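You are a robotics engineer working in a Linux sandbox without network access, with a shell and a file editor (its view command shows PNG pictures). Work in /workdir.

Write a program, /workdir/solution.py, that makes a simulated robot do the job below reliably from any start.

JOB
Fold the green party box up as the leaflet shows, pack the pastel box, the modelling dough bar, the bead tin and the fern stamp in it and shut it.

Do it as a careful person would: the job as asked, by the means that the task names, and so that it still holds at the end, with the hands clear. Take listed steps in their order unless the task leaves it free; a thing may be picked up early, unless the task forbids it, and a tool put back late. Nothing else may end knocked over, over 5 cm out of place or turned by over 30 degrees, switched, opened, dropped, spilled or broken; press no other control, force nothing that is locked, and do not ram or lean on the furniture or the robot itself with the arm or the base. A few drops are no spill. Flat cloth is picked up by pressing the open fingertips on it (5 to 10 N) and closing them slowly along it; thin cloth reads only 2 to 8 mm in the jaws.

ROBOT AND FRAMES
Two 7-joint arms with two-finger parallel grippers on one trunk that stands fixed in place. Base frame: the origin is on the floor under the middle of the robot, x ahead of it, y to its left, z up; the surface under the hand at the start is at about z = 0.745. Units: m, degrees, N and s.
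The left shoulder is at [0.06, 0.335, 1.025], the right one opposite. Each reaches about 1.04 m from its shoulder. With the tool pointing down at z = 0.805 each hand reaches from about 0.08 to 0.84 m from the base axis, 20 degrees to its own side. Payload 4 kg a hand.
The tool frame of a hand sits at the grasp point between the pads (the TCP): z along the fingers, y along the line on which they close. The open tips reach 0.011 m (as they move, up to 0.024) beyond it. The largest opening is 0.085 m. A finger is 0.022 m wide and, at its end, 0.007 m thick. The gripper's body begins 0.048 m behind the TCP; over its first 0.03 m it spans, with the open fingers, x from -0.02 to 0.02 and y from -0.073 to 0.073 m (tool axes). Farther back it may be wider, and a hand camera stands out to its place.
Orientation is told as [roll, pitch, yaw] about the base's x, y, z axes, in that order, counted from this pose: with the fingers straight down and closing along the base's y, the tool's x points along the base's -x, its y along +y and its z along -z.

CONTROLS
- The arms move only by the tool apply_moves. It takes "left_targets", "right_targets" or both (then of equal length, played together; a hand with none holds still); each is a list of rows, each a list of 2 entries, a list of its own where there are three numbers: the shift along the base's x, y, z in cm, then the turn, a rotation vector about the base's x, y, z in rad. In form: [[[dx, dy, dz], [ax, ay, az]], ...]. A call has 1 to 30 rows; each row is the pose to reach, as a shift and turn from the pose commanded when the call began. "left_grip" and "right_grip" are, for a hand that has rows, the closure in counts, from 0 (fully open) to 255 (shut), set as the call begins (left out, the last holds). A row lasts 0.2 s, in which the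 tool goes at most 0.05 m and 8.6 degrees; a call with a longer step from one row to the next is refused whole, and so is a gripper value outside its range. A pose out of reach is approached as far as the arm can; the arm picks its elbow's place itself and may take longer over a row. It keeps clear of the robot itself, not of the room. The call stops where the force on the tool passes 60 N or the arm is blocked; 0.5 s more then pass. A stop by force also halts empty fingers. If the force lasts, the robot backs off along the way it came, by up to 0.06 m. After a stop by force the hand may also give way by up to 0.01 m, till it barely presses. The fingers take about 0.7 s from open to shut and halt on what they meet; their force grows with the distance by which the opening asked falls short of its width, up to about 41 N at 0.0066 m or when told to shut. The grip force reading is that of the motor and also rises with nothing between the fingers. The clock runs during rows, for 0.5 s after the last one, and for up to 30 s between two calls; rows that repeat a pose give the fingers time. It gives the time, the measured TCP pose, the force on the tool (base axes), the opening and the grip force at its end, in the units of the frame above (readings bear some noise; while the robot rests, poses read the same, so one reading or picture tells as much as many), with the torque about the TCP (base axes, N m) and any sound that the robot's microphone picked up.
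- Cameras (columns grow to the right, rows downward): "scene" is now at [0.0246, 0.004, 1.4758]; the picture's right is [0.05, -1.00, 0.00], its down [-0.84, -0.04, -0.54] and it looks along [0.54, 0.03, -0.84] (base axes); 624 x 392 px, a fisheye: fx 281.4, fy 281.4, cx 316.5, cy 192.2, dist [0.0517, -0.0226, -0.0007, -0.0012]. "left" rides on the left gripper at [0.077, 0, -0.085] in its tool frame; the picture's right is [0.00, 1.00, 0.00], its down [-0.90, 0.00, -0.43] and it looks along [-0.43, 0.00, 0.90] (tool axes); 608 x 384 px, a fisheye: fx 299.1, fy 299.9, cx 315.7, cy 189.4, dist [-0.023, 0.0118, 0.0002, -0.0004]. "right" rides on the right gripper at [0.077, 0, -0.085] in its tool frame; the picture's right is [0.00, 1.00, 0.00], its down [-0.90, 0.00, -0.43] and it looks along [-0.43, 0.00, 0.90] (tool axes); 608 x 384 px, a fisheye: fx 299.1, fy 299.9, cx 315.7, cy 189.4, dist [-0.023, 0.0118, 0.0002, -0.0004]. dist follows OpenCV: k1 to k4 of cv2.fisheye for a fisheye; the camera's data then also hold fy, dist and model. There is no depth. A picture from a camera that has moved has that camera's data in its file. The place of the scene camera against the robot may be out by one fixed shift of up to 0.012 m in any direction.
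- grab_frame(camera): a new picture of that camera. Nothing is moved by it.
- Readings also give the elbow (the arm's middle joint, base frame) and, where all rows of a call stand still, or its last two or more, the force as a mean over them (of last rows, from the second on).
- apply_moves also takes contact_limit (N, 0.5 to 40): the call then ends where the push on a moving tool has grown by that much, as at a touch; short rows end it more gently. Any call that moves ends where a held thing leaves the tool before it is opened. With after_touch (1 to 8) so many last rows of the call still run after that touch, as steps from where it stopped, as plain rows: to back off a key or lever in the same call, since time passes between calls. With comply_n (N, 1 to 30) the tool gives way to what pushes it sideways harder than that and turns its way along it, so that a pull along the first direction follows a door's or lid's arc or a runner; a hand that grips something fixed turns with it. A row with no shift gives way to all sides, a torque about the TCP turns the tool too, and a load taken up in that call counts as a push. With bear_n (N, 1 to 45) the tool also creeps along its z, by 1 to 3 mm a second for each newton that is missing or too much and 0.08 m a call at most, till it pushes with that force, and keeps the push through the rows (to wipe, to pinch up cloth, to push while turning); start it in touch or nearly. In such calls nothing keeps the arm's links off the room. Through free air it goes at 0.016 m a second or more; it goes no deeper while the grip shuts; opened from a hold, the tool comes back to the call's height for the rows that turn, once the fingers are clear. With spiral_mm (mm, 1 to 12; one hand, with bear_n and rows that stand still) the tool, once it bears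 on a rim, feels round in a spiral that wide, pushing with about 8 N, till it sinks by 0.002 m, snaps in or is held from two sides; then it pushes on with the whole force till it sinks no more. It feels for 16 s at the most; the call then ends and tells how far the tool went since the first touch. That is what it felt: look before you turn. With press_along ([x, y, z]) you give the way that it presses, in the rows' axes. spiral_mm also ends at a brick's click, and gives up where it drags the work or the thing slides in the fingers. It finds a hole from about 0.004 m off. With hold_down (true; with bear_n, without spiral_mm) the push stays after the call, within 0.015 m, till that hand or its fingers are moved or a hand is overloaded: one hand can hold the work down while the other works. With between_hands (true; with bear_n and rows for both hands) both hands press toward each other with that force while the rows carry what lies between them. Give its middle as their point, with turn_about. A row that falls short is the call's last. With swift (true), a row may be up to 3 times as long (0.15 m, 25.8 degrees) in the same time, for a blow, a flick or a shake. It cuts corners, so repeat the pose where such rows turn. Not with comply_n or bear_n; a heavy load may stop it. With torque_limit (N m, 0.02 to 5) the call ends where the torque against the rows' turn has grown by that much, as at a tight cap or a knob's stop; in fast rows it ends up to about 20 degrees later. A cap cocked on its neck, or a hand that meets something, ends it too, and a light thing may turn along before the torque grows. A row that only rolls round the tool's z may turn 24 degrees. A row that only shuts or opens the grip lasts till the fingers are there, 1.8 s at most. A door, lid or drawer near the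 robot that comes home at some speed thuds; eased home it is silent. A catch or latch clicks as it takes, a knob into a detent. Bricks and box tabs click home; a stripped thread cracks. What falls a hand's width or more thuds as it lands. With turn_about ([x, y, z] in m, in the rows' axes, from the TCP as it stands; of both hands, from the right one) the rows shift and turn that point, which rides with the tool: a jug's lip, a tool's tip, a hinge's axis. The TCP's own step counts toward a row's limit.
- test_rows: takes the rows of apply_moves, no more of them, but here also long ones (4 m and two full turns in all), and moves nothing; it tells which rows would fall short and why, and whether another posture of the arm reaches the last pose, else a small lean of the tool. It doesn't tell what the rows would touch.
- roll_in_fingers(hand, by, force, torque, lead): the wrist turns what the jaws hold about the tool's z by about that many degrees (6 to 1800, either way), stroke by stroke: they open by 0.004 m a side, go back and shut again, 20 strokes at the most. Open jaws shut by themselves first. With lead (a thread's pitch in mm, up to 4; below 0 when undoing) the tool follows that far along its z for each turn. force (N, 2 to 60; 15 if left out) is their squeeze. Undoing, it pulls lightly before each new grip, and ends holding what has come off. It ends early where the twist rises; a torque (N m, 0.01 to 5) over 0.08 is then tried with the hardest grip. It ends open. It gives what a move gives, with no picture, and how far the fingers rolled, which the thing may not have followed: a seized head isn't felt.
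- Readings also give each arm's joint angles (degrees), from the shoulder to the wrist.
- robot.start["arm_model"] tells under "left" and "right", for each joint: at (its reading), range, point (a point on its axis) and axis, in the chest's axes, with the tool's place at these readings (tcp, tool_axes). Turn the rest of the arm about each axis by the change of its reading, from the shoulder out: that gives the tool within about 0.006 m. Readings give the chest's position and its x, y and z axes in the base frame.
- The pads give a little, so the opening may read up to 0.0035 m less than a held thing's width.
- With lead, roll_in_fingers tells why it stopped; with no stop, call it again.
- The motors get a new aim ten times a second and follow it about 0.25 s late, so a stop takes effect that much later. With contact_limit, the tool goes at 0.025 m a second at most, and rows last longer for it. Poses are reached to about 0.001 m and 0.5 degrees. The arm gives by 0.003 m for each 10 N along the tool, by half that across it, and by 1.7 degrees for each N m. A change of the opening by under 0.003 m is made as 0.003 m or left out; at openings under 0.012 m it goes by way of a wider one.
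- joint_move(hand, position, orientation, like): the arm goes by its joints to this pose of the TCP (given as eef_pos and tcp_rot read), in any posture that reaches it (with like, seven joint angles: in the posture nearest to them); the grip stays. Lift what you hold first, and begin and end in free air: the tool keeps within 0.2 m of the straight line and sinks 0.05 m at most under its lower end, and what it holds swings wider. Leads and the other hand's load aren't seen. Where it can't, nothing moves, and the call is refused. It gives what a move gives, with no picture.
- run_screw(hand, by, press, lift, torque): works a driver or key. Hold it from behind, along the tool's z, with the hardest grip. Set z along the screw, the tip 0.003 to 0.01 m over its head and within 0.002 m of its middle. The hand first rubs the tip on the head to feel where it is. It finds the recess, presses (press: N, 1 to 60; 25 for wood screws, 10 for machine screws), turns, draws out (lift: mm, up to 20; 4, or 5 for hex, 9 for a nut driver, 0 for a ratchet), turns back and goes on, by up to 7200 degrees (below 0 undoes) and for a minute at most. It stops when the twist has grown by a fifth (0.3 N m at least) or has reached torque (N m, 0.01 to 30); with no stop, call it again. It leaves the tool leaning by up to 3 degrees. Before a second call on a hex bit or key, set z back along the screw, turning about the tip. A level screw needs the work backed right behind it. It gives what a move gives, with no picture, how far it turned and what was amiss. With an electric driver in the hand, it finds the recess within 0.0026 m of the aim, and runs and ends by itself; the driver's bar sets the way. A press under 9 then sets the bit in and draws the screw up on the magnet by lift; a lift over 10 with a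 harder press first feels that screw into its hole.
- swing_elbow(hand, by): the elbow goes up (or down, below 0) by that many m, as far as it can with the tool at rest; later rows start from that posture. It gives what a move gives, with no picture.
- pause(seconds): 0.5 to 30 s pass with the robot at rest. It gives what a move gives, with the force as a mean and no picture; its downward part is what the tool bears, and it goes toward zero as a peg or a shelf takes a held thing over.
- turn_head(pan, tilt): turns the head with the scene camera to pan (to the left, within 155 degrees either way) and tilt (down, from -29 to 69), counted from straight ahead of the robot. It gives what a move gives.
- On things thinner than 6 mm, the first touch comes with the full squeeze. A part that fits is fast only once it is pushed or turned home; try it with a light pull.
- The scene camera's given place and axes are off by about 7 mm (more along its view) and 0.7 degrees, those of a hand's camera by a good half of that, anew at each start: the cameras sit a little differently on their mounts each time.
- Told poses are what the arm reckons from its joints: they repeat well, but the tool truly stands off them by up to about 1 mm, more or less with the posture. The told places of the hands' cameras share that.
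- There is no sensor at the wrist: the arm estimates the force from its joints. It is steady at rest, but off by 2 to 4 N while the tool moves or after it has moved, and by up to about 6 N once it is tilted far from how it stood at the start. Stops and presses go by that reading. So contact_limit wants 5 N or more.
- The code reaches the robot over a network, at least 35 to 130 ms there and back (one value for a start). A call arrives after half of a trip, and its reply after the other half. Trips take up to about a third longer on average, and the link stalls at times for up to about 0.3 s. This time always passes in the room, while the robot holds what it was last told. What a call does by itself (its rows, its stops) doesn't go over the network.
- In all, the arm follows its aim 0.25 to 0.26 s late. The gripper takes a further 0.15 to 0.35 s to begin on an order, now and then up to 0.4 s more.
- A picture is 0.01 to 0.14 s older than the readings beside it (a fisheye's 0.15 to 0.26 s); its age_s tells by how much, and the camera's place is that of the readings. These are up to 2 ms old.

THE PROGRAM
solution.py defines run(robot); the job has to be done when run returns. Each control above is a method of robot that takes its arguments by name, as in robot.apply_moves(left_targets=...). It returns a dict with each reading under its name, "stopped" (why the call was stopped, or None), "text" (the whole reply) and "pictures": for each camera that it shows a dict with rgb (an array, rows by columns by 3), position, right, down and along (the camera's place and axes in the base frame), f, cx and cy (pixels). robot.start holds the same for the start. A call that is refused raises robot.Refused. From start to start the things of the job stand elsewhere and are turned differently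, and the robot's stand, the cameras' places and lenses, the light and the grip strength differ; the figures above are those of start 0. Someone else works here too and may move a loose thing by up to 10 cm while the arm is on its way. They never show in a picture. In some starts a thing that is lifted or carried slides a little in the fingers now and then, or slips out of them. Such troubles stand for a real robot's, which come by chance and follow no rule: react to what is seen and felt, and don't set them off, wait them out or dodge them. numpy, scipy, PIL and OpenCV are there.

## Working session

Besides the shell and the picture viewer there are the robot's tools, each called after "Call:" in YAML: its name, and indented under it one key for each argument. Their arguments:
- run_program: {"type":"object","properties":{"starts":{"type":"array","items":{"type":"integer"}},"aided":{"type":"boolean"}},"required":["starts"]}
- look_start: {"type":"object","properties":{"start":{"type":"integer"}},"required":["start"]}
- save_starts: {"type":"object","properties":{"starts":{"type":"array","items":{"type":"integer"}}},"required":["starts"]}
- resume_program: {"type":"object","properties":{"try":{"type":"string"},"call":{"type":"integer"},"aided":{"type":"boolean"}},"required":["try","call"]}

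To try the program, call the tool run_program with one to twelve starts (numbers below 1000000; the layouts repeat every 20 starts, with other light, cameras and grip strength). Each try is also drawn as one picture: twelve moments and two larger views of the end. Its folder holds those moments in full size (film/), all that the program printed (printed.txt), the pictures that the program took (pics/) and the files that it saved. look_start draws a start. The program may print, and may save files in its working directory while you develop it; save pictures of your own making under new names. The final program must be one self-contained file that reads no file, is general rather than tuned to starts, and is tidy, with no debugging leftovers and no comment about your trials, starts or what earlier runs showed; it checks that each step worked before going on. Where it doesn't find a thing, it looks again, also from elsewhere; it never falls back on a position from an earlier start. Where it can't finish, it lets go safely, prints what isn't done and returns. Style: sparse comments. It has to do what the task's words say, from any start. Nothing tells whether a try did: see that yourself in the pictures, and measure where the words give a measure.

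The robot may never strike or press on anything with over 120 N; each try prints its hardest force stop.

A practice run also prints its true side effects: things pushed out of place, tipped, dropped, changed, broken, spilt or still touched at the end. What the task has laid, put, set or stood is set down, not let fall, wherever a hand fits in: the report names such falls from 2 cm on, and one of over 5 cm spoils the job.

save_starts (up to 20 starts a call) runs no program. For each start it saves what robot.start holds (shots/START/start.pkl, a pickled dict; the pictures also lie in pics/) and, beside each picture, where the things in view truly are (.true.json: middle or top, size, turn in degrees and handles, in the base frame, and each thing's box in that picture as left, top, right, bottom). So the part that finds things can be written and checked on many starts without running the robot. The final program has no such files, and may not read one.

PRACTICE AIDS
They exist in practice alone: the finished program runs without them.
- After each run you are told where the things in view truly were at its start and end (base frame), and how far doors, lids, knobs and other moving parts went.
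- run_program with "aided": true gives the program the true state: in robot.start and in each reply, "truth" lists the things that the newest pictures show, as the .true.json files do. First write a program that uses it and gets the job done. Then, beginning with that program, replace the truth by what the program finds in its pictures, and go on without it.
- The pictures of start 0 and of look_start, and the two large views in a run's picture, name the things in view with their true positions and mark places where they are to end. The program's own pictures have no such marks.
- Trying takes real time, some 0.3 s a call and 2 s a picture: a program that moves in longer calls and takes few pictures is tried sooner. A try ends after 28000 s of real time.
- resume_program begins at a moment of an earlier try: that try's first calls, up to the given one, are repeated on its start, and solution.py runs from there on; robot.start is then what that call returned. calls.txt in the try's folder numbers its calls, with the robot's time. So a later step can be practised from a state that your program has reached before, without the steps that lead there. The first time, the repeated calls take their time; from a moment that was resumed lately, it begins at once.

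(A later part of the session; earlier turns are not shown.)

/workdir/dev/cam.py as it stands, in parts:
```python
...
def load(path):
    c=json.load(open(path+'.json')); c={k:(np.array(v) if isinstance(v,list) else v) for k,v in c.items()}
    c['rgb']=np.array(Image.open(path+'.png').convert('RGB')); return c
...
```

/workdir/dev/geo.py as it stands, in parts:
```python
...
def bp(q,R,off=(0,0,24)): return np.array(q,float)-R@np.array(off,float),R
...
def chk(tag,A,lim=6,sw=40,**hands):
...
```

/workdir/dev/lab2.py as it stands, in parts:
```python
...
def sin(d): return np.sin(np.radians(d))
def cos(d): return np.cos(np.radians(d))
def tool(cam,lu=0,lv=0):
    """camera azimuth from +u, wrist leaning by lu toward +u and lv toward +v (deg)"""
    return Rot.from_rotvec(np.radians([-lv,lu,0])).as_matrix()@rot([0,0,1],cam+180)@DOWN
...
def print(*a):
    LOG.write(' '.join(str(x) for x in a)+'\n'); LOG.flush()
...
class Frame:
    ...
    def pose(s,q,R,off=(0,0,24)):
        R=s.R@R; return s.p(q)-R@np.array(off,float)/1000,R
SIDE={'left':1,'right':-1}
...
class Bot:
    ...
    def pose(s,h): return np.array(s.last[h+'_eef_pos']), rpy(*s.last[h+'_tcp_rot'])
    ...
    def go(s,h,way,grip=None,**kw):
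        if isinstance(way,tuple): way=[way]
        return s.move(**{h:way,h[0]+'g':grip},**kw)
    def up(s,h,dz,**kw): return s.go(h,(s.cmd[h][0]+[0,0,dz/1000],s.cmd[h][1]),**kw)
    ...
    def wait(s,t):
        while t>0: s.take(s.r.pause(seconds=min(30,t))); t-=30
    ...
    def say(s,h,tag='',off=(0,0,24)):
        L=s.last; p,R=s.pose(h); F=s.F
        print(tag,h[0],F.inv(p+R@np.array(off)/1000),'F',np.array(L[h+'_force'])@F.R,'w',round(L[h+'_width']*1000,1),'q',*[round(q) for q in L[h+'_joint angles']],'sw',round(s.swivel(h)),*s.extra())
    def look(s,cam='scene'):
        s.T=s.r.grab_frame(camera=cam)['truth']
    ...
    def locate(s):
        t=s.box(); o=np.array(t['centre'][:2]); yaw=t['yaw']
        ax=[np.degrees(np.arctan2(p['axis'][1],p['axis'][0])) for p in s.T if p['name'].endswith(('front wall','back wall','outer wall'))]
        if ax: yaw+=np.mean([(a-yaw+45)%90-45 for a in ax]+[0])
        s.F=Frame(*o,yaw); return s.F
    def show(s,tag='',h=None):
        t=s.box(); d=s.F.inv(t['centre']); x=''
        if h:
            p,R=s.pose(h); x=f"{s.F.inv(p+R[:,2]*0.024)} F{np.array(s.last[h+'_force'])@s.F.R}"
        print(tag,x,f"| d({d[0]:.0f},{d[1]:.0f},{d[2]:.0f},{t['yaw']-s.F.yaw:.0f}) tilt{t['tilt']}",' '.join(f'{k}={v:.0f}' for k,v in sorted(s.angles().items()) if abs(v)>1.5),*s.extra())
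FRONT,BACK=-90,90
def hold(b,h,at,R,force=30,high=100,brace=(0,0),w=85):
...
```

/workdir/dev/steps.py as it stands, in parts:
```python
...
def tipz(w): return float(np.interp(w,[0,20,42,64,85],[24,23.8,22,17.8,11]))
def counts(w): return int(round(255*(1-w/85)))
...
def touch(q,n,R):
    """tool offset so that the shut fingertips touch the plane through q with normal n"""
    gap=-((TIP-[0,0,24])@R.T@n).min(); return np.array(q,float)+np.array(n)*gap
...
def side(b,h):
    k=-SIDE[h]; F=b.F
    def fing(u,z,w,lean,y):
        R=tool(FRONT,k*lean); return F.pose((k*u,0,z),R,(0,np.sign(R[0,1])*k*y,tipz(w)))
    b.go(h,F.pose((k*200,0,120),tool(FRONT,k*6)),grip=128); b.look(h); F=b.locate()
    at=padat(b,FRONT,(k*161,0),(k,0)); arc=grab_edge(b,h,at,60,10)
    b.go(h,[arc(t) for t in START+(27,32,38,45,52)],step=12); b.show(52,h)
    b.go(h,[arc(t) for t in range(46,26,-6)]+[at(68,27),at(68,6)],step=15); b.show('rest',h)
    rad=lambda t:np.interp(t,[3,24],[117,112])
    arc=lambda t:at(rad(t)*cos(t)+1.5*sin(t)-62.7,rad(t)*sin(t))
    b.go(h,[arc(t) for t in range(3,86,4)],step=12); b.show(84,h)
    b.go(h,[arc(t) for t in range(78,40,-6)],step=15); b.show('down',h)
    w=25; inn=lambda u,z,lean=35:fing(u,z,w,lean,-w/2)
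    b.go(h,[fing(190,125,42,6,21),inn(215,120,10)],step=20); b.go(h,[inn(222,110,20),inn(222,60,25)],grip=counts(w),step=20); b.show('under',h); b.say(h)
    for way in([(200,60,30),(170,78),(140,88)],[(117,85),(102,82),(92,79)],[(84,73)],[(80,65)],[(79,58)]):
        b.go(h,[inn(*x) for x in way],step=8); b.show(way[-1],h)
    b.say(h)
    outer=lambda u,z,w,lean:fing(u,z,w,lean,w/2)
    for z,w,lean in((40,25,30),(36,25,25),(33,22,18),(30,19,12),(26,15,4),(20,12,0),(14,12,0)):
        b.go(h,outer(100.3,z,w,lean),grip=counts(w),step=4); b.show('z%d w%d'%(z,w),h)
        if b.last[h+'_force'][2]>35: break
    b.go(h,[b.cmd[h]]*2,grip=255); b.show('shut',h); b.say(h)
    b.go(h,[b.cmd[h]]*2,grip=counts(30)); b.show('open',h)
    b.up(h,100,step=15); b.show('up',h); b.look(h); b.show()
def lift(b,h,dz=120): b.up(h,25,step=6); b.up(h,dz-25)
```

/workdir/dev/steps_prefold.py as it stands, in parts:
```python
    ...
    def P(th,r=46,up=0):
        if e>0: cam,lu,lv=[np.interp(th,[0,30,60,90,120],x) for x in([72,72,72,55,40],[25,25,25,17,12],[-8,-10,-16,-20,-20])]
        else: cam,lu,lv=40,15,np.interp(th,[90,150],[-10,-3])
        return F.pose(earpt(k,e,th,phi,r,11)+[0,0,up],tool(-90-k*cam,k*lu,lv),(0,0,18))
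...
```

View /workdir/runs/040_start19/film.png

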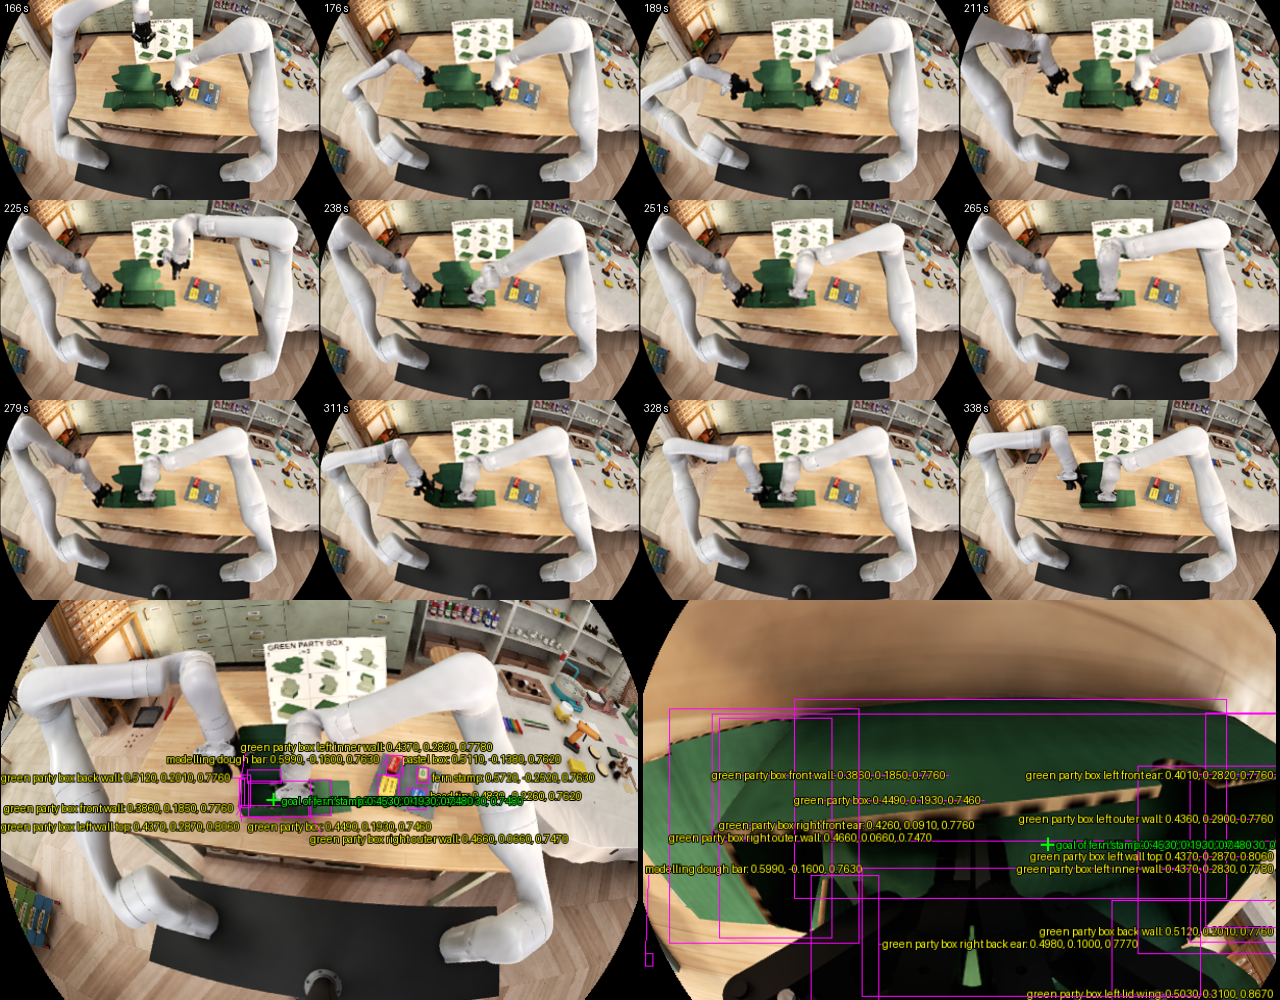

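View /workdir/runs/040_start19/pics/193_left.png

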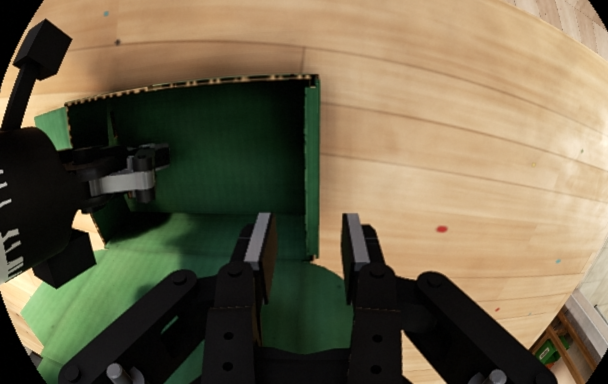

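```bash
cd /workdir; python3 -c "
import json
d=json.load(open('shots/19/pics/000_scene.true.json'))
for t in (d if isinstance(d,list) else d.get('things',d)): print(t)
" | cut -c1-420; grep -rl -i click runs/*/log.txt | head
```

```text
{'name': 'green party box', 'centre': [0.453, 0.192, 0.746], 'size': [0.196, 0.123, 0.003], 'yaw': -84.0, 'tilt': 0, 'foot_top_z': [0.745, 0.748], 'box': [237, 176, 304, 211]}
{'name': 'pastel box', 'centre': [0.511, -0.138, 0.762], 'size': [0.072, 0.048, 0.017], 'yaw': -13.0, 'tilt': 0, 'foot_top_z': [0.754, 0.771], 'box': [369, 171, 389, 196]}
{'name': 'green party box inside', 'top': [0.457, 0.193, 0.748], 'size': [0.152, 0.096], 'yaw': -84.0}
{'name': 'modelling dough bar', 'centre': [0.599, -0.16, 0.763], 'size': [0.066, 0.032, 0.018], 'yaw': -20.0, 'tilt': 0, 'foot_top_z': [0.754, 0.772], 'box': [377, 152, 393, 172]}
{'name': 'bead tin', 'centre': [0.483, -0.226, 0.762], 'size': [0.056, 0.04, 0.017], 'yaw': -21.0, 'tilt': 0, 'foot_top_z': [0.754, 0.771], 'box': [398, 184, 416, 205]}
{'name': 'fern stamp', 'centre': [0.572, -0.252, 0.763], 'size': [0.044, 0.03, 0.018], 'yaw': -10.0, 'tilt': 0, 'foot_top_z': [0.754, 0.772], 'box': [407, 164, 418, 179]}
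{'name': 'green party box right back ear', 'centre': [0.555, 0.08, 0.746], 'handles': [[0.554, 0.058, 0.746]], 'moves': 'turns', 'axis': [-0.99, -0.11, 0.0], 'pivot': [0.554, 0.108, 0.746], 'now': 0.0, 'shut_open': [90.0, 0.0], 'box': [303, 162, 320, 176]}
{'name': 'green party box back wall', 'centre': [0.543, 0.202, 0.746], 'moves': 'turns', 'axis': [0.11, -0.99, 0.0], 'pivot': [0.514, 0.199, 0.746], 'now': -0.0, 'shut_open': [90.0, 0.0], 'box': [244, 162, 303, 177]}
{'name': 'green party box right outer wall', 'centre': [0.467, 0.065, 0.746], 'moves': 'turns', 'axis': [-0.99, -0.11, 0.0], 'pivot': [0.464, 0.094, 0.746], 'now': 0.0, 'shut_open': [90.0, 0.0], 'box': [303, 176, 323, 211]}
{'name': 'green party box right wall top', 'centre': [0.471, 0.032, 0.746], 'moves': 'turns', 'axis': [-0.99, -0.11, 0.0], 'pivot': [0.47, 0.036, 0.746], 'now': 0.0, 'shut_open': [90.0, 0.0], 'box': [322, 177, 324, 210]}
{'name': 'green party box right lid wing', 'centre': [0.645, 0.104, 0.746], 'handles': [[0.661, 0.085, 0.746]], 'moves': 'turns', 'axis': [-0.99, -0.11, 0.0], 'pivot': [0.64, 0.125, 0.746], 'now': 0.0, 'shut_open': [90.0, 0.0], 'box': [300, 137, 315, 161]}
{'name': 'green party box lid', 'centre': [0.632, 0.212, 0.746], 'moves': 'turns', 'axis': [0.11, -0.99, 0.0], 'pivot': [0.573, 0.205, 0.746], 'now': -0.0, 'shut_open': [90.0, 0.0], 'box': [248, 135, 301, 162]}
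{'name': 'green party box right inner wall', 'centre': [0.474, 0.0, 0.746], 'handles': [[0.476, -0.021, 0.746]], 'moves': 'turns', 'axis': [-0.99, -0.11, 0.0], 'pivot': [0.471, 0.029, 0.746], 'now': 0.0, 'shut_open': [90.0, 0.0], 'box': [324, 177, 344, 210]}
{'name': 'green party box right front ear', 'centre': [0.377, 0.061, 0.746], 'handles': [[0.384, 0.039, 0.746]], 'moves': 'turns', 'axis': [-0.99, -0.11, 0.0], 'pivot': [0.372, 0.088, 0.746], 'now': -0.0, 'shut_open': [90.0, 0.0], 'box': [301, 211, 322, 228]}
{'name': 'green party box front wall', 'centre': [0.363, 0.182, 0.746], 'moves': 'turns', 'axis': [-0.11, 0.99, 0.0], 'pivot': [0.392, 0.185, 0.746], 'now': 0.0, 'shut_open': [90.0, 0.0], 'box': [236, 210, 301, 229]}
{'name': 'green party box left back ear', 'centre': [0.528, 0.324, 0.746], 'handles': [[0.522, 0.345, 0.746]], 'moves': 'turns', 'axis': [0.99, 0.11, 0.0], 'pivot': [0.534, 0.297, 0.746], 'now': 0.0, 'shut_open': [90.0, 0.0], 'box': [228, 162, 246, 176]}
```

```bash
cd /workdir
python3 - <<'E'
s=open('dev/steps.py').read()
a=s.index("    for z,w,lean in((40,25,30)"); e=s.index("def lift")
s=s[:a]+'''    for z,w,lean in((40,25,30),(35,30,20),(27,34,10),(20,34,3),(20,26,1),(20,19,0),(20,13,0)):
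        b.go(h,outer(100.3,z,w,lean),grip=counts(w),step=4); b.show('z%d w%d'%(z,w),h)
    b.go(h,[b.cmd[h]]*2,grip=255); b.show('shut',h); b.say(h)
    b.go(h,[b.cmd[h]]*2,grip=counts(30)); b.show('open',h)
    b.up(h,70,step=15); b.show('up',h); b.look(h); b.show()
def seat(b,h):
    k=-SIDE[h]; F=b.F; R=tool(FRONT)
    b.go(h,[F.pose((k*94,0,85),R),F.pose((k*94,0,66),R)],grip=255); b.show('over',h)
    for z in (60,57,54,51,48):
        b.go(h,F.pose((k*94,0,z),R),step=3); b.show(z,h)
        if b.last[h+'_force'][2]>28: break
    print(b.last['text'])
    b.up(h,25,step=6); b.show('up',h)
'''+s[e:]
open('dev/steps.py','w').write(s)
E
cat dev/lab2.py dev/steps.py > solution.py; cat >> solution.py <<'E'
def run(robot):
    b=Bot(robot); h='left'; b.look(h); F=b.locate(); b.show('start',h)
    seat(b,h)
    b.go('left',F.pose((-120,0,150),tool(FRONT,-10)))
    b.up('right',25,step=6); b.cmd['right']=b.pose('right'); b.up('right',110); b.go('right',F.pose((200,0,140),tool(FRONT,6)))
    hold(b,'left',(-38,0),tool(FRONT,-10,-10),35,high=130,w=0)
    side(b,'right'); seat(b,'right')
E
```

```text
(no output)
```

Call:
resume_program:
  try: "040_start19"
  call: 156
  aided: true

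```text
start 19: the program ran to its end; ended at 414 s after 52 calls; force stops 0; side effects: party box is still touched; party box left roll is still touched; picture: runs/041_start19/film.png
truly, at the start (base frame, m): green party box middle [0.453, 0.192, 0.746], turned -84.0 degrees; pastel box middle [0.511, -0.138, 0.762], turned -13.0 degrees; green party box inside top [0.457, 0.193, 0.748], turned -84.0 degrees; modelling dough bar middle [0.599, -0.16, 0.763], turned -20.0 degrees; bead tin middle [0.483, -0.226, 0.762], turned -21.0 degrees; fern stamp middle [0.572, -0.252, 0.763], turned -10.0 degrees; green party box right back ear middle [0.555, 0.08, 0.746], turned to 0.0 degrees (shut 90.0, open 0.0); green party box back wall middle [0.543, 0.202, 0.746], turned to -0.0 degrees (shut 90.0, open 0.0); green party box right outer wall middle [0.467, 0.065, 0.746], turned to 0.0 degrees (shut 90.0, open 0.0); green party box right wall top middle [0.471, 0.032, 0.746], turned to 0.0 degrees (shut 90.0, open 0.0); green party box right lid wing middle [0.645, 0.104, 0.746], turned to 0.0 degrees (shut 90.0, open 0.0); green party box lid middle [0.632, 0.212, 0.746], turned to -0.0 degrees (shut 90.0, open 0.0); green party box right inner wall middle [0.474, 0.0, 0.746], turned to 0.0 degrees (shut 90.0, open 0.0); green party box right front ear middle [0.377, 0.061, 0.746], turned to -0.0 degrees (shut 90.0, open 0.0); green party box front wall middle [0.363, 0.182, 0.746], turned to 0.0 degrees (shut 90.0, open 0.0); green party box left back ear middle [0.528, 0.324, 0.746], turned to 0.0 degrees (shut 90.0, open 0.0)
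truly, at the end (base frame, m): green party box middle [0.447, 0.19, 0.746], turned -83.0 degrees; pastel box middle [0.511, -0.138, 0.762], turned -13.0 degrees; green party box inside top [0.451, 0.191, 0.748], turned -83.0 degrees; modelling dough bar middle [0.599, -0.16, 0.763], turned -20.0 degrees; bead tin middle [0.483, -0.226, 0.762], turned -21.0 degrees; fern stamp middle [0.572, -0.252, 0.763], turned -10.0 degrees; green party box right wall top middle [0.459, 0.096, 0.805], turned to 91.0 degrees (shut 90.0, open 0.0); green party box left inner wall middle [0.436, 0.281, 0.776], turned to 85.0 degrees (shut 90.0, open 0.0); green party box left outer wall middle [0.435, 0.288, 0.776], turned to 89.5 degrees (shut 90.0, open 0.0); green party box left wall top middle [0.435, 0.285, 0.805], turned to 94.9 degrees (shut 90.0, open 0.0); green party box right inner wall middle [0.459, 0.099, 0.776], turned to 88.3 degrees (shut 90.0, open 0.0); green party box left front ear middle [0.401, 0.28, 0.775], turned to 89.5 degrees (shut 90.0, open 0.0); green party box right outer wall middle [0.46, 0.092, 0.776], turned to 89.5 degrees (shut 90.0, open 0.0); green party box left back ear middle [0.47, 0.289, 0.775], turned to 89.5 degrees (shut 90.0, open 0.0); green party box right lid wing middle [0.524, 0.09, 0.867], turned to 0.9 degrees (shut 90.0, open 0.0); green party box front wall middle [0.386, 0.182, 0.776], turned to 88.9 degrees (shut 90.0, open 0.0)
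truly, parts that move: green party box right back ear turns from 90 (shut) to 0 (open) degrees: 0 at the start, 0 to 90.1 on the way, 90 at the end; green party box back wall turns from 90 (shut) to 0 (open) degrees: -0 at the start, -0 to 88.3 on the way, 88.3 at the end; green party box right outer wall turns from 90 (shut) to 0 (open) degrees: 0 at the start, -0.1 to 90.4 on the way, 89.5 at the end; green party box right wall top turns from 90 (shut) to 0 (open) degrees: 0 at the start, -0.3 to 98.5 on the way, 91 at the end; green party box right lid wing turns from 90 (shut) to 0 (open) degrees: 0 at the start, 0 to 0.9 on the way, 0.9 at the end; green party box lid turns from 90 (shut) to 0 (open) degrees: -0 at the start, -0 to 0.7 on the way, 0.5 at the end; green party box right inner wall turns from 90 (shut) to 0 (open) degrees: 0 at the start, 0 to 110.6 on the way, 88.3 at the end; green party box right front ear turns from 90 (shut) to 0 (open) degrees: -0 at the start, -0 to 90.1 on the way, 90 at the end
```

```bash
cd /workdir; ./L | grep -v '^hold' | sed 's/tilt0//' | cut -c1-220
```

```text
/workdir/runs/041_start19/
start [-93.4  -0.7 118.1] F[0.5 0.7 0.2] | d(0,0,1,-0)  B=86 F=87 lfe=90 li=101 lo=90 lt=78 rbe=83 rfe=83 taken
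over [-93.8   0.3  66.5] F[ 1.9 -0.1  2.3] | d(0,0,1,-0)  B=86 F=87 lbe=90 lfe=90 li=101 lo=90 lt=78 rbe=83 rfe=83
60 [-93.4   0.3  62.7] F[ 0.9 -0.4  6.4] | d(0,0,1,-0)  B=88 F=88 lbe=90 lfe=90 li=98 lo=90 lt=81 rbe=83 rfe=83 heard: click, click
57 [-93.1   0.3  62.5] F[ 1.3 -0.8 12.1] | d(0,0,1,-0)  B=88 F=88 lbe=90 lfe=90 li=98 lo=90 lt=81 rbe=83 rfe=83
54 [-92.6   0.4  61.9] F[-0.1 -1.3 18.8] | d(0,0,1,-0)  B=88 F=88 lbe=90 lfe=90 li=93 lo=90 lt=86 rbe=83 rfe=83
51 [-92.5   0.4  60.9] F[ 0.2 -2.4 25.8] | d(0,0,1,-0)  B=88 F=88 lbe=90 lfe=90 li=89 lo=90 lt=92 rbe=83 rfe=83
48 [-92.4   0.4  60.7] F[-0.6 -3.2 31. ] | d(0,0,1,-0)  B=88 F=88 lbe=90 lfe=90 li=87 lo=90 lt=94 rbe=83 rfe=83
clock: 344.8
left_eef_pos: [0.4375, 0.2847, 0.8297]
left_tcp_rot: [0.0, 0.0, 7.3]
left_force: [-3.3, 0.2, 31.0]
left_wrist_torque: [0.0, 0.31, -0.06]
left_width: 0.0
left_finger_force: 29.5
left_joint angles: [-38.1, 56.9, -77.0, 114.8, 63.0, 66.5, 105.5]
left_elbow: [0.3282, 0.5539, 1.2592]
right_eef_pos: [0.449, 0.1507, 0.7731]
right_tcp_rot: [11.2, -11.0, 6.3]
right_force: [1.2, 0.5, 30.4]
right_wrist_torque: [-0.28, 0.36, -0.13]
right_width: 0.0
right_finger_force: 30.0
right_joint angles: [25.0, 60.6, -48.8, 85.9, 63.7, 45.3, 91.5]
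right_elbow: [0.393, -0.1831, 1.2352]
left joints allow a turn about the tool's z of: [80.0, -360.0]
chest position: [-0.0009, -0.0003, 1.0249]
chest axes: [[1.0, 0.0, 0.001], [0.0, 1.0, 0.0004], [-0.001, -0.0004, 1.0]]
head pan, tilt: [5.4, 57.6]
up [-93.4   0.   73.3] F[-0.2 -0.7 -1.3] | d(0,0,1,-0)  B=88 F=88 lbe=90 lfe=90 li=87 lo=90 lt=93 rbe=83 rfe=83
  !!22.0mm 1.2deg r [43.6 -5.3  9.1] F [-1.  -0.1 -0.5] w 0.0 q 25 60 -49 86 62 47 93 sw 42
push r 53.4 edge 58.5 z 0.5 z0 0.9 f 9.3
52 [177.2   0.7  46.1] F[ 7.1 -1.2  3.7] | d(0,0,1,-0)  B=88 F=88 lbe=90 lfe=90 li=85 lo=90 lt=95 ri=34 rt=16
rest [207.7  -0.9   6. ] F[-0.9  0.5  2.2] | d(0,0,1,-0)  B=88 F=88 lbe=90 lfe=90 li=85 lo=90 lt=95 ri=13 rt=3
84 [ 92.9  -0.2 111.2] F[1.2 0.2 1.1] | d(0,0,1,-0)  B=88 F=88 lbe=90 lfe=90 li=85 lo=90 lt=95 ri=26 rt=12
down [161.3  -0.3  74.6] F[-1.  -0.3  1.1] | d(0,0,1,-0)  B=88 F=88 lbe=90 lfe=90 li=85 lo=90 lt=95 ri=16 rt=5
under [232.3   0.4  54.8] F[0.8 0.3 1.3] | d(0,0,1,-0)  B=88 F=88 lbe=90 lfe=90 li=85 lo=90 lt=95 ri=14 rt=4
 r [232.3   0.4  54.8] F [0.8 0.3 1.3] w 24.8 q -18 62 -68 101 48 43 126 sw 56
(140, 88) [149.7   0.1  80.6] F[ 1.9  0.5 -0.3] | d(0,0,1,-0)  B=88 F=88 lbe=90 lfe=90 li=85 lo=90 lt=95 ri=19 rt=7
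(92, 79) [102.    0.1  71.7] F[2.6 0.3 2.3] | d(0,0,1,-0)  lbe=90 lfe=90 li=85 lo=90 lt=95 rfe=90 ri=22 ro=90 rt=12
(84, 73) [94.8  0.1 67. ] F[4.2 0.6 4.7] | d(0,0,1,-0)  lbe=90 lfe=90 li=85 lo=90 lt=95 rbe=90 rfe=90 ri=30 ro=90 rt=27
(80, 65) [90.1 -0.  59.6] F[2.4 1.  5.8] | d(0,0,1,-0)  lbe=90 lfe=90 li=85 lo=90 lt=95 rbe=90 rfe=90 ri=29 ro=90 rt=53
(79, 58) [88.  -0.  54.1] F[0.4 0.9 6.9] | d(0,0,1,-0)  lbe=90 lfe=90 li=85 lo=90 lt=95 rbe=90 rfe=90 ri=29 ro=90 rt=70
 r [88.  -0.  54.1] F [0.4 0.9 6.9] w 25.2 q -5 66 -66 96 49 32 119 sw 57
z40 w25 [87.6 -0.1 47.9] F[0.6 0.7 5.7] | d(0,0,1,-0)  lbe=90 lfe=90 li=85 lo=90 lt=95 rbe=90 rfe=90 ri=27 ro=90 rt=90
z35 w30 [84.9  0.2 40.4] F[ 1.2 -0.8  4.4] | d(0,0,1,-0)  lbe=90 lfe=90 li=85 lo=90 lt=95 rbe=90 rfe=90 ri=27 ro=89 rt=98
z27 w34 [82.4  0.2 30.5] F[ 0.3 -0.6  4.7] | d(0,0,1,-0)  lbe=90 lfe=90 li=85 lo=90 lt=95 rbe=90 rfe=90 ri=37 ro=89 rt=98
z20 w34 [82.3 -0.1 20.5] F[-0.6 -2.3  2.4] | d(0,0,1,-0)  lbe=90 lfe=90 li=85 lo=90 lt=95 rbe=90 rfe=90 ri=47 ro=89 rt=98
z20 w26 [86.7  0.1 19.5] F[-2.2 -2.9  0.6] | d(0,0,1,-0)  lbe=90 lfe=90 li=85 lo=90 lt=95 rbe=90 rfe=90 ri=59 ro=89 rt=98
z20 w19 [88.5  0.9 20.7] F[-4.1 -1.2  1.6] | d(0,0,1,-0)  lbe=90 lfe=90 li=85 lo=90 lt=95 rbe=90 rfe=90 ri=66 ro=89 rt=96
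z20 w13 [91.8  0.6 22.4] F[-3.4 -0.8  2.2] | d(0,0,1,-0)  lbe=90 lfe=90 li=85 lo=90 lt=95 rbe=90 rfe=90 ri=94 ro=89 rt=76
shut [95.1  1.  22.7] F[ 0.8 -1.9  4.9] | d(0,0,1,-0)  lbe=90 lfe=90 li=85 lo=90 lt=95 rbe=90 rfe=90 ri=111 ro=90 rt=70
 r [95.1  1.  22.7] F [ 0.8 -1.9  4.9] w 9.2 q 24 62 -50 73 48 66 110 sw 44
open [94.9  1.  22.8] F[-1.1 -1.6  0.3] | d(0,0,1,-0)  lbe=90 lfe=90 li=85 lo=90 lt=95 rbe=90 rfe=90 ri=102 ro=90 rt=78
up [93.4  0.3 90. ] F[-1.  -1.4 -1.2] | d(0,0,1,-0)  B=88 F=88 lbe=90 lfe=90 li=85 lo=90 lt=95 ri=101 rt=78
  | d(0,0,1,-0)  B=88 F=88 lbe=90 lfe=90 li=85 lo=90 lt=95 ri=101 rt=78
over [93.8  0.1 66.1] F[-0.9 -1.2  1. ] | d(0,0,1,-0)  lbe=90 lfe=90 li=85 lo=90 lt=95 rbe=90 rfe=90 ri=101 ro=90 rt=78
60 [93.7  0.3 63.2] F[ 0.3 -0.1  6.3] | d(0,0,1,-0)  lbe=90 lfe=90 li=85 lo=90 lt=95 rbe=90 rfe=90 ri=99 ro=90 rt=80 heard: click, click
57 [92.8  0.5 62.9] F[ 0.7 -0.3 10.3] | d(0,0,1,-0)  lbe=90 lfe=90 li=85 lo=90 lt=95 rbe=90 rfe=90 ri=98 ro=90 rt=81
54 [92.6  0.5 62.5] F[ 1.1 -1.1 14.9] | d(0,0,1,-0)  lbe=90 lfe=90 li=85 lo=90 lt=95 rbe=90 rfe=90 ri=95 ro=90 rt=84
51 [92.7  0.4 62. ] F[ 2.1 -2.1 18.6] | d(0,0,1,-0)  lbe=90 lfe=90 li=85 lo=90 lt=95 rbe=90 rfe=90 ri=92 ro=90 rt=87
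48 [92.5  0.5 61.6] F[ 3.  -3.1 23.2] | d(0,0,1,-0)  lbe=90 lfe=90 li=85 lo=90 lt=95 rbe=90 rfe=90 ri=89 ro=90 rt=91
clock: 411.9
left_eef_pos: [0.4418, 0.2289, 0.7726]
left_tcp_rot: [-8.6, -10.0, 7.9]
left_force: [-0.5, -1.7, 35.3]
left_wrist_torque: [0.94, 0.2, 0.16]
left_width: 0.0
left_finger_force: 30.5
left_joint angles: [-32.2, 58.7, -67.7, 127.0, 88.2, 47.5, 80.6]
left_elbow: [0.357, 0.528, 1.248]
right_eef_pos: [0.4592, 0.0982, 0.8306]
right_tcp_rot: [0.2, -0.3, 7.3]
right_force: [-2.7, -3.4, 23.2]
right_wrist_torque: [-0.12, 0.12, 0.14]
right_width: 0.0
right_finger_force: 29.7
right_joint angles: [24.1, 59.1, -51.0, 71.4, 45.5, 69.4, 111.5]
right_elbow: [0.3909, -0.1909, 1.245]
right joints allow a turn about the tool's z of: [350.0, -70.0]
chest position: [-0.0009, -0.0006, 1.0249]
chest axes: [[1.0, 0.0, 0.0009], [0.0, 1.0, 0.0005], [-0.0009, -0.0005, 1.0]]
head pan, tilt: [5.4, 57.6]
up [93.8  0.1 72.9] F[-0.  -0.3 -1.6] | d(0,0,1,-0)  F=89 lbe=90 lfe=90 li=85 lo=90 lt=95 ri=88 ro=90 rt=91
```

```bash
cd /workdir
tail -3 runs/041_start19/calls.txt; ls *.png dev/*.png /tmp/*.png 2>/dev/null | head -40; grep -l . runs/*/pics/*.png 2>/dev/null | head -20
```

```text
206 410.8 s apply_moves
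207 411.9 s apply_moves
208 413.5 s apply_moves
/tmp/o.png
/tmp/v.png
runs/002_start0/pics/000_left.png
runs/002_start0/pics/000_right.png
runs/002_start0/pics/000_scene.png
runs/002_start0/pics/002_left.png
runs/002_start0/pics/004_left.png
runs/002_start0/pics/007_left.png
runs/002_start0/pics/009_left.png
runs/003_start19/pics/000_left.png
runs/003_start19/pics/000_right.png
runs/003_start19/pics/000_scene.png
runs/003_start19/pics/005_right.png
runs/003_start19/pics/007_right.png
runs/003_start19/pics/010_right.png
runs/003_start19/pics/012_right.png
runs/004_start19/pics/000_left.png
runs/004_start19/pics/000_right.png
runs/004_start19/pics/000_scene.png
runs/004_start19/pics/011_scene.png
runs/004_start19/pics/013_scene.png
runs/004_start19/pics/015_scene.png
```

```bash
cd /workdir
cat > /tmp/c1.py <<'E'
exec(open('/workdir/dev/geo.py').read())
exec(open('/workdir/dev/steps.py').read())
TR=dict(F=89,B=89,lfe=90,lbe=90,rfe=90,rbe=90,lo=90,lt=90,li=90,ro=90,rt=90,ri=90)
def wingpose(k,th,s=33,t=31):
    d=np.array([k*cos(th),-sin(th),0]); n=np.array([k*sin(th),cos(th),0])
    c,lu,lv=[np.interp(th,[-20,0,55,90,120,170],x) for x in([15,15,10,10,10,5],[36,36,36,30,22,12],[12,12,0,-11,-17,-28])]
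    R=tool(-90-k*c,k*lu,lv)
    return touch(np.array([87.3*k,63,60.5+t])+d*s+n*1.5,n,R),R
for h,k in (('right',1),('left',-1)):
    o='left' if k>0 else 'right'
    hp=(bp((-k*101,0,61),tool(90+k*90,-k*15,0),(0,0,tipz(70))),70)
    for th in(-15,0,30,60,90,120,150,165,170):
        A=dict(TR); A[h[0]+'w']=max(th,0); A[o[0]+'w']=95
        chk(f'{h} {th}',A,**{h:(bp(*wingpose(k,th)),0),o:hp})
E
python3 /tmp/c1.py | cut -c1-330
```

```text
right -15 | r: [y0.33 d=0.741 q4=2 q6=94 q7=143] | l: lbe/pad+1:6 lfe/pad-1:6 lo/pad+1:1 lo/pad-1:1 lt/pad+1:-0 lt/fing+1:6 lt/pad-1:-0 lt/fing-1:6 li/pad+1:3 li/pad-1:3 lw/pad+1:6 | hands 203
right 0 | r: rw/pad+1:2 rw/pad-1:0 rw/fing-1:4 [y0.33 d=0.730 q4=13 q6=87 q7=143] | l: lbe/pad+1:6 lfe/pad-1:6 lo/pad+1:1 lo/pad-1:1 lt/pad+1:-0 lt/fing+1:6 lt/pad-1:-0 lt/fing-1:6 li/pad+1:3 li/pad-1:3 lw/pad+1:6 | hands 204
right 30 | r: rw/pad+1:-0 rw/fing+1:3 rw/pad-1:1 | l: lbe/pad+1:6 lfe/pad-1:6 lo/pad+1:1 lo/pad-1:1 lt/pad+1:-0 lt/fing+1:6 lt/pad-1:-0 lt/fing-1:6 li/pad+1:3 li/pad-1:3 lw/pad+1:6 | hands 198
right 60 | r: rw/pad+1:-0 rw/fing+1:1 rw/knu+1:4 | l: lbe/pad+1:6 lfe/pad-1:6 lo/pad+1:1 lo/pad-1:1 lt/pad+1:-0 lt/fing+1:6 lt/pad-1:-0 lt/fing-1:6 li/pad+1:3 li/pad-1:3 lw/pad+1:6 | hands 184
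right 90 | r: rw/pad+1:3 rw/fing+1:-0 rw/knu+1:2 | l: lbe/pad+1:6 lfe/pad-1:6 lo/pad+1:1 lo/pad-1:1 lt/pad+1:-0 lt/fing+1:6 lt/pad-1:-0 lt/fing-1:6 li/pad+1:3 li/pad-1:3 lw/pad+1:6 | hands 158
right 120 | r: rw/pad+1:1 rw/fing+1:-0 rw/knu+1:-1 | l: lbe/pad+1:6 lfe/pad-1:6 lo/pad+1:1 lo/pad-1:1 lt/pad+1:-0 lt/fing+1:6 lt/pad-1:-0 lt/fing-1:6 li/pad+1:3 li/pad-1:3 lw/pad+1:6 | hands 125
right 150 | r: rw/pad+1:0 rw/fing+1:2 rw/pad-1:4 | l: lbe/pad+1:6 lfe/pad-1:6 lo/pad+1:1 lo/pad-1:1 lt/pad+1:-0 lt/fing+1:6 lt/pad-1:-0 lt/fing-1:6 li/pad+1:3 li/pad-1:3 lw/pad+1:6 | hands 98
right 165 | r: rw/pad+1:0 rw/fing+1:4 rw/pad-1:2 | l: lbe/pad+1:6 lfe/pad-1:6 lo/pad+1:1 lo/pad-1:1 lt/pad+1:-0 lt/fing+1:6 lt/pad-1:-0 lt/fing-1:6 li/pad+1:3 li/pad-1:3 lw/pad+1:6 | hands 86
right 170 | r: rw/pad+1:0 rw/fing+1:5 rw/pad-1:1 | l: lbe/pad+1:6 lfe/pad-1:6 lo/pad+1:1 lo/pad-1:1 lt/pad+1:-0 lt/fing+1:6 lt/pad-1:-0 lt/fing-1:6 li/pad+1:3 li/pad-1:3 lw/pad+1:6 | hands 83
left -15 | l: [y0.25 d=0.590 q4=74 q6=77 q7=171] | r: rbe/pad-1:6 rfe/pad+1:6 ro/pad+1:1 ro/pad-1:1 rt/pad+1:-0 rt/fing+1:6 rt/pad-1:-0 rt/fing-1:6 ri/pad+1:3 ri/pad-1:3 rw/pad-1:6 | hands 203
left 0 | l: lw/pad+1:0 lw/fing+1:4 lw/pad-1:2 [y0.25 d=0.584 q4=76 q6=77 q7=172] [y0.33 d=0.563 q4=81 q6=73 q7=170] | r: rbe/pad-1:6 rfe/pad+1:6 ro/pad+1:1 ro/pad-1:1 rt/pad+1:-0 rt/fing+1:6 rt/pad-1:-0 rt/fing-1:6 ri/pad+1:3 ri/pad-1:3 rw/pad-1:6 | hands 204
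left 30 | l: lw/pad+1:1 lw/pad-1:-0 lw/fing-1:3 [y0.25 d=0.537 q4=87 q6=66 q7=177] [y0.33 d=0.515 q4=92 q6=62 q7=176] | r: rbe/pad-1:6 rfe/pad+1:6 ro/pad+1:1 ro/pad-1:1 rt/pad+1:-0 rt/fing+1:6 rt/pad-1:-0 rt/fing-1:6 ri/pad+1:3 ri/pad-1:3 rw/pad-1:6 | hands 198
left 60 | l: lw/pad-1:-0 lw/fing-1:1 lw/knu-1:4 [y0.25 d=0.484 q4=99 q6=54 q7=-178] [y0.33 d=0.462 q4=104 q6=50 q7=-180] | r: rbe/pad-1:6 rfe/pad+1:6 ro/pad+1:1 ro/pad-1:1 rt/pad+1:-0 rt/fing+1:6 rt/pad-1:-0 rt/fing-1:6 ri/pad+1:3 ri/pad-1:3 rw/pad-1:6 | hands 184
left 90 | l: lw/pad-1:3 lw/fing-1:-0 lw/knu-1:2 [y0.25 d=0.412 q4=114 q6=36 q7=177] [y0.33 d=0.391 q4=118 q6=33 q7=174] | r: rbe/pad-1:6 rfe/pad+1:6 ro/pad+1:1 ro/pad-1:1 rt/pad+1:-0 rt/fing+1:6 rt/pad-1:-0 rt/fing-1:6 ri/pad+1:3 ri/pad-1:3 rw/pad-1:6 | hands 158
left 120 | l: lw/pad-1:1 lw/fing-1:-0 lw/knu-1:-1 | r: rbe/pad-1:6 rfe/pad+1:6 ro/pad+1:1 ro/pad-1:1 rt/pad+1:-0 rt/fing+1:6 rt/pad-1:-0 rt/fing-1:6 ri/pad+1:3 ri/pad-1:3 rw/pad-1:6 | hands 125
left 150 | l: lw/pad+1:4 lw/pad-1:0 lw/fing-1:2 | r: rbe/pad-1:6 rfe/pad+1:6 ro/pad+1:1 ro/pad-1:1 rt/pad+1:-0 rt/fing+1:6 rt/pad-1:-0 rt/fing-1:6 ri/pad+1:3 ri/pad-1:3 rw/pad-1:6 | hands 98
left 165 | l: lw/pad+1:2 lw/pad-1:0 lw/fing-1:4 | r: rbe/pad-1:6 rfe/pad+1:6 ro/pad+1:1 ro/pad-1:1 rt/pad+1:-0 rt/fing+1:6 rt/pad-1:-0 rt/fing-1:6 ri/pad+1:3 ri/pad-1:3 rw/pad-1:6 | hands 86
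left 170 | l: lw/pad+1:1 lw/pad-1:0 lw/fing-1:5 | r: rbe/pad-1:6 rfe/pad+1:6 ro/pad+1:1 ro/pad-1:1 rt/pad+1:-0 rt/fing+1:6 rt/pad-1:-0 rt/fing-1:6 ri/pad+1:3 ri/pad-1:3 rw/pad-1:6 | hands 83
```

```bash
cd /workdir; cat > /tmp/c1.py <<'E'
exec(open('/workdir/dev/geo.py').read())
exec(open('/workdir/dev/steps.py').read())
TR=dict(F=89,B=89,lfe=90,lbe=90,rfe=90,rbe=90,lo=90,lt=90,li=90,ro=90,rt=90,ri=90)
def wingpose(k,th,s=33,t=31):
    d=np.array([k*cos(th),-sin(th),0]); n=np.array([k*sin(th),cos(th),0])
    c,lu,lv=[np.interp(th,[-20,0,55,90,120,170],x) for x in([0,0,55,90,110,125],[36,36,34,26,20,14],[10,10,-3,-12,-20,-32])]
    R=tool(90-k*c,k*lu,lv)
    return touch(np.array([87.3*k,63,60.5+t])+d*s+n*1.5,n,R),R
for h,k in (('right',1),('left',-1)):
    o='left' if k>0 else 'right'
    for th in(-15,0,30,60,90,120,150,165,170):
        A=dict(TR); A[h[0]+'w']=max(th,0); A[o[0]+'w']=95
        chk(f'{h} {th}',A,lim=8,**{h:(bp(*wingpose(k,th)),0)})
    for c in (0,180):
      for lean in (15,):
        chk(f'hold {c}',dict(TR,L=60,lw=92,rw=92),lim=5,**{o:(bp((-k*101,0,61),tool(c,-k*lean,0),(0,0,tipz(70))),70)})
E
python3 /tmp/c1.py | cut -c1-330
```

```text
right -15 | r: [y0.33 d=0.730 q4=14 q6=85 q7=-22]
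right 0 | r: rw/pad+1:0 rw/fing+1:6 rw/pad-1:0 rw/fing-1:4 rw/knu-1:6
right 30 | r: rw/pad+1:0 rw/fing+1:6 rw/pad-1:0 rw/fing-1:6
right 60 | r: rw/pad+1:0 rw/fing+1:6 rw/pad-1:0 rw/fing-1:6
right 90 | r: rw/pad+1:0 rw/fing+1:5 rw/pad-1:0 rw/fing-1:6 [y0.13 d=0.429 q4=110 q6=27 q7=180] [y0.25 d=0.502 q4=95 q6=33 q7=176]
right 120 | r: rw/pad+1:1 rw/fing+1:7 rw/pad-1:0 rw/fing-1:5 [y0.33 d=0.591 q4=74 q6=41 q7=176]
right 150 | r: rw/pad+1:3 rw/pad-1:0 rw/fing-1:3
right 165 | r: rw/pad+1:4 rw/pad-1:0 rw/fing-1:2
right 170 | r: L/pad-1:6 L/fing-1:6 rw/pad+1:4 rw/pad-1:0 rw/fing-1:1
hold 0 | l: L/pad-1:5 lo/pad+1:1 lo/pad-1:1 lt/pad+1:-0 lt/pad-1:-0 li/pad+1:3 li/pad-1:3 lw/pad+1:3 lw/pad-1:2
hold 180 | l: L/pad+1:5 lo/pad+1:1 lo/pad-1:1 lt/pad+1:-0 lt/pad-1:-0 li/pad+1:3 li/pad-1:3 lw/pad+1:2 lw/pad-1:3
left -15 | l: 
left 0 | l: lw/pad+1:0 lw/fing+1:4 lw/knu+1:6 lw/pad-1:0 lw/fing-1:6
left 30 | l: lw/pad+1:0 lw/fing+1:6 lw/pad-1:0 lw/fing-1:6
left 60 | l: lw/pad+1:0 lw/fing+1:6 lw/pad-1:0 lw/fing-1:6
left 90 | l: lw/pad+1:0 lw/fing+1:6 lw/pad-1:0 lw/fing-1:5
left 120 | l: lw/pad+1:0 lw/fing+1:5 lw/pad-1:1 lw/fing-1:7
left 150 | l: lw/pad+1:0 lw/fing+1:3 lw/pad-1:3
left 165 | l: lw/pad+1:0 lw/fing+1:2 lw/pad-1:4
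left 170 | l: L/pad+1:6 L/fing+1:6 lw/pad+1:0 lw/fing+1:1 lw/pad-1:4
hold 0 | r: L/pad-1:5 ro/pad+1:1 ro/pad-1:1 rt/pad+1:-0 rt/pad-1:-0 ri/pad+1:3 ri/pad-1:3 rw/pad+1:3 rw/pad-1:2
hold 180 | r: L/pad+1:5 ro/pad+1:1 ro/pad-1:1 rt/pad+1:-0 rt/pad-1:-0 ri/pad+1:3 ri/pad-1:3 rw/pad+1:2 rw/pad-1:3
```

```bash
cd /workdir; cat >> dev/steps.py <<'E'
def release(b,h,dz=60):
    p,R=b.pose(h); b.cmd[h]=(b.cmd[h][0],b.cmd[h][1]); b.up(h,25,step=6); b.cmd[h]=b.pose(h); b.up(h,dz)
def wingpose(k,th,s=33,t=31):
    d=np.array([k*cos(th),-sin(th),0]); n=np.array([k*sin(th),cos(th),0])
    c,lu,lv=[np.interp(th,[-20,0,55,90,120,170],x) for x in([0,0,55,90,110,125],[36,36,34,26,20,14],[10,10,-3,-12,-20,-32])]
    R=tool(90-k*c+(180 if k>0 else 0),k*lu,lv)
    return touch(np.array([87.3*k,63,60.5+t])+d*s+n*1.5,n,R),R
def holdwall(b,h,force=35):
    k=-SIDE[h]; F=b.F; w=70; O=(0,0,tipz(w)); R=tool(180 if k>0 else 0,k*15); at=(k*101,-8)
    b.go(h,[F.pose((*at,110),R,O),F.pose((*at,68),R,O)],grip=counts(w)); f0=np.array(b.last[h+'_force'])@F.R
    q=np.array([*at,59.]); want=np.array([0,0,force])
    for i in range(5):
        b.go(h,F.pose(q,R,O),step=4); f=np.array(b.last[h+'_force'])@F.R-f0; b.say(h,'hold %s'%q,O)
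        if f[2]>force-4 and np.linalg.norm((f-want)[:2])<3: break
        q-=(want-f)/[2.2,2.2,3.2]*[i>0,i>0,1 if i else .6]
def wing(b,h,top=170,w=8):
    k=-SIDE[h]; F=b.F; P=lambda *a:F.pose(*wingpose(k,*a))
    b.go(h,[P(-18,85,45),P(-18)],grip=255,step=30); b.look(); t=-10
    for mid in (30,60,90,130):
        b.go(h,[P(x) for x in range(t,mid+1,10)],step=10); b.show(mid,h); t=mid+10
    b.go(h,[P(x) for x in np.linspace(t,top,4)],step=6); b.show(top,h); b.say(h)
    if w: b.wait(w); b.show('held',h)
    b.go(h,[P(x) for x in np.linspace(top,75,7)]+[P(68,70,45)],step=15); b.look(); b.show('free',h)
E
cat dev/lab2.py dev/steps.py > solution.py; cat >> solution.py <<'E'
def run(robot):
    b=Bot(robot); b.look('right'); F=b.locate(); b.show('start')
    b.go('right',[F.pose((150,0,130),tool(FRONT,15)),F.pose((190,20,130),tool(FRONT,30))])
    release(b,'left',110); b.go('left',[F.pose((-101,-8,135),tool(FRONT,-15)),F.pose((-101,-8,135),tool(0,-15))])
    holdwall(b,'left'); wing(b,'right')
    b.go('right',F.pose((140,-20,130),tool(180,15))); holdwall(b,'right'); release(b,'left')
    b.go('left',[F.pose((-190,0,130),tool(45,-25)),F.pose((-190,40,130),tool(90,-30))]); wing(b,'left')
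E
```

```text
(no output)
```

Call:
resume_program:
  try: "041_start19"
  call: 208
  aided: true

```text
start 19: the program ran to its end; ended at 492 s after 41 calls; force stops 0; side effects: party box right dust is still touched; party box right roll is still touched; picture: runs/042_start19/film.png
truly, at the start (base frame, m): green party box middle [0.453, 0.192, 0.746], turned -84.0 degrees; pastel box middle [0.511, -0.138, 0.762], turned -13.0 degrees; green party box inside top [0.457, 0.193, 0.748], turned -84.0 degrees; modelling dough bar middle [0.599, -0.16, 0.763], turned -20.0 degrees; bead tin middle [0.483, -0.226, 0.762], turned -21.0 degrees; fern stamp middle [0.572, -0.252, 0.763], turned -10.0 degrees; green party box right back ear middle [0.555, 0.08, 0.746], turned to 0.0 degrees (shut 90.0, open 0.0); green party box back wall middle [0.543, 0.202, 0.746], turned to -0.0 degrees (shut 90.0, open 0.0); green party box right outer wall middle [0.467, 0.065, 0.746], turned to 0.0 degrees (shut 90.0, open 0.0); green party box right wall top middle [0.471, 0.032, 0.746], turned to 0.0 degrees (shut 90.0, open 0.0); green party box right lid wing middle [0.645, 0.104, 0.746], turned to 0.0 degrees (shut 90.0, open 0.0); green party box lid middle [0.632, 0.212, 0.746], turned to -0.0 degrees (shut 90.0, open 0.0); green party box right inner wall middle [0.474, 0.0, 0.746], turned to 0.0 degrees (shut 90.0, open 0.0); green party box right front ear middle [0.377, 0.061, 0.746], turned to -0.0 degrees (shut 90.0, open 0.0); green party box front wall middle [0.363, 0.182, 0.746], turned to 0.0 degrees (shut 90.0, open 0.0); green party box left back ear middle [0.528, 0.324, 0.746], turned to 0.0 degrees (shut 90.0, open 0.0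)
truly, at the end (base frame, m): green party box middle [0.452, 0.185, 0.746], turned -85.0 degrees; pastel box middle [0.511, -0.138, 0.762], turned -13.0 degrees; green party box inside top [0.456, 0.185, 0.748], turned -85.0 degrees; modelling dough bar middle [0.599, -0.16, 0.763], turned -20.0 degrees; bead tin middle [0.483, -0.226, 0.762], turned -21.0 degrees; fern stamp middle [0.572, -0.252, 0.763], turned -10.0 degrees; green party box right wall top middle [0.461, 0.091, 0.805], turned to 90.8 degrees (shut 90.0, open 0.0); green party box right outer wall middle [0.461, 0.087, 0.776], turned to 90.4 degrees (shut 90.0, open 0.0); green party box right inner wall middle [0.461, 0.094, 0.776], turned to 88.5 degrees (shut 90.0, open 0.0); green party box right front ear middle [0.427, 0.087, 0.775], turned to 90.0 degrees (shut 90.0, open 0.0); green party box right back ear middle [0.495, 0.094, 0.775], turned to 90.0 degrees (shut 90.0, open 0.0); green party box right lid wing middle [0.503, 0.102, 0.868], turned to 89.6 degrees (shut 90.0, open 0.0); green party box left lid wing middle [0.487, 0.276, 0.868], turned to 88.4 degrees (shut 90.0, open 0.0); green party box left wall top middle [0.444, 0.28, 0.805], turned to 94.2 degrees (shut 90.0, open 0.0); green party box left outer wall middle [0.444, 0.283, 0.776], turned to 89.5 degrees (shut 90.0, open 0.0); green party box left inner wall middle [0.444, 0.276, 0.776], turned to 85.1 degrees (shut 90.0, open 0.0)
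truly, parts that move: green party box right back ear turns from 90 (shut) to 0 (open) degrees: 0 at the start, 0 to 90.1 on the way, 90 at the end; green party box back wall turns from 90 (shut) to 0 (open) degrees: -0 at the start, -0 to 89.3 on the way, 89.3 at the end; green party box right outer wall turns from 90 (shut) to 0 (open) degrees: 0 at the start, -0.1 to 90.5 on the way, 90.4 at the end; green party box right wall top turns from 90 (shut) to 0 (open) degrees: 0 at the start, -0.3 to 98.5 on the way, 90.8 at the end; green party box right lid wing turns from 90 (shut) to 0 (open) degrees: 0 at the start, 0 to 140.8 on the way, 89.6 at the end; green party box lid turns from 90 (shut) to 0 (open) degrees: -0 at the start, -2.2 to 0.7 on the way, -2.2 at the end; green party box right inner wall turns from 90 (shut) to 0 (open) degrees: 0 at the start, 0 to 110.6 on the way, 88.5 at the end; green party box right front ear turns from 90 (shut) to 0 (open) degrees: -0 at the start, -0 to 90.1 on the way, 90 at the end
```

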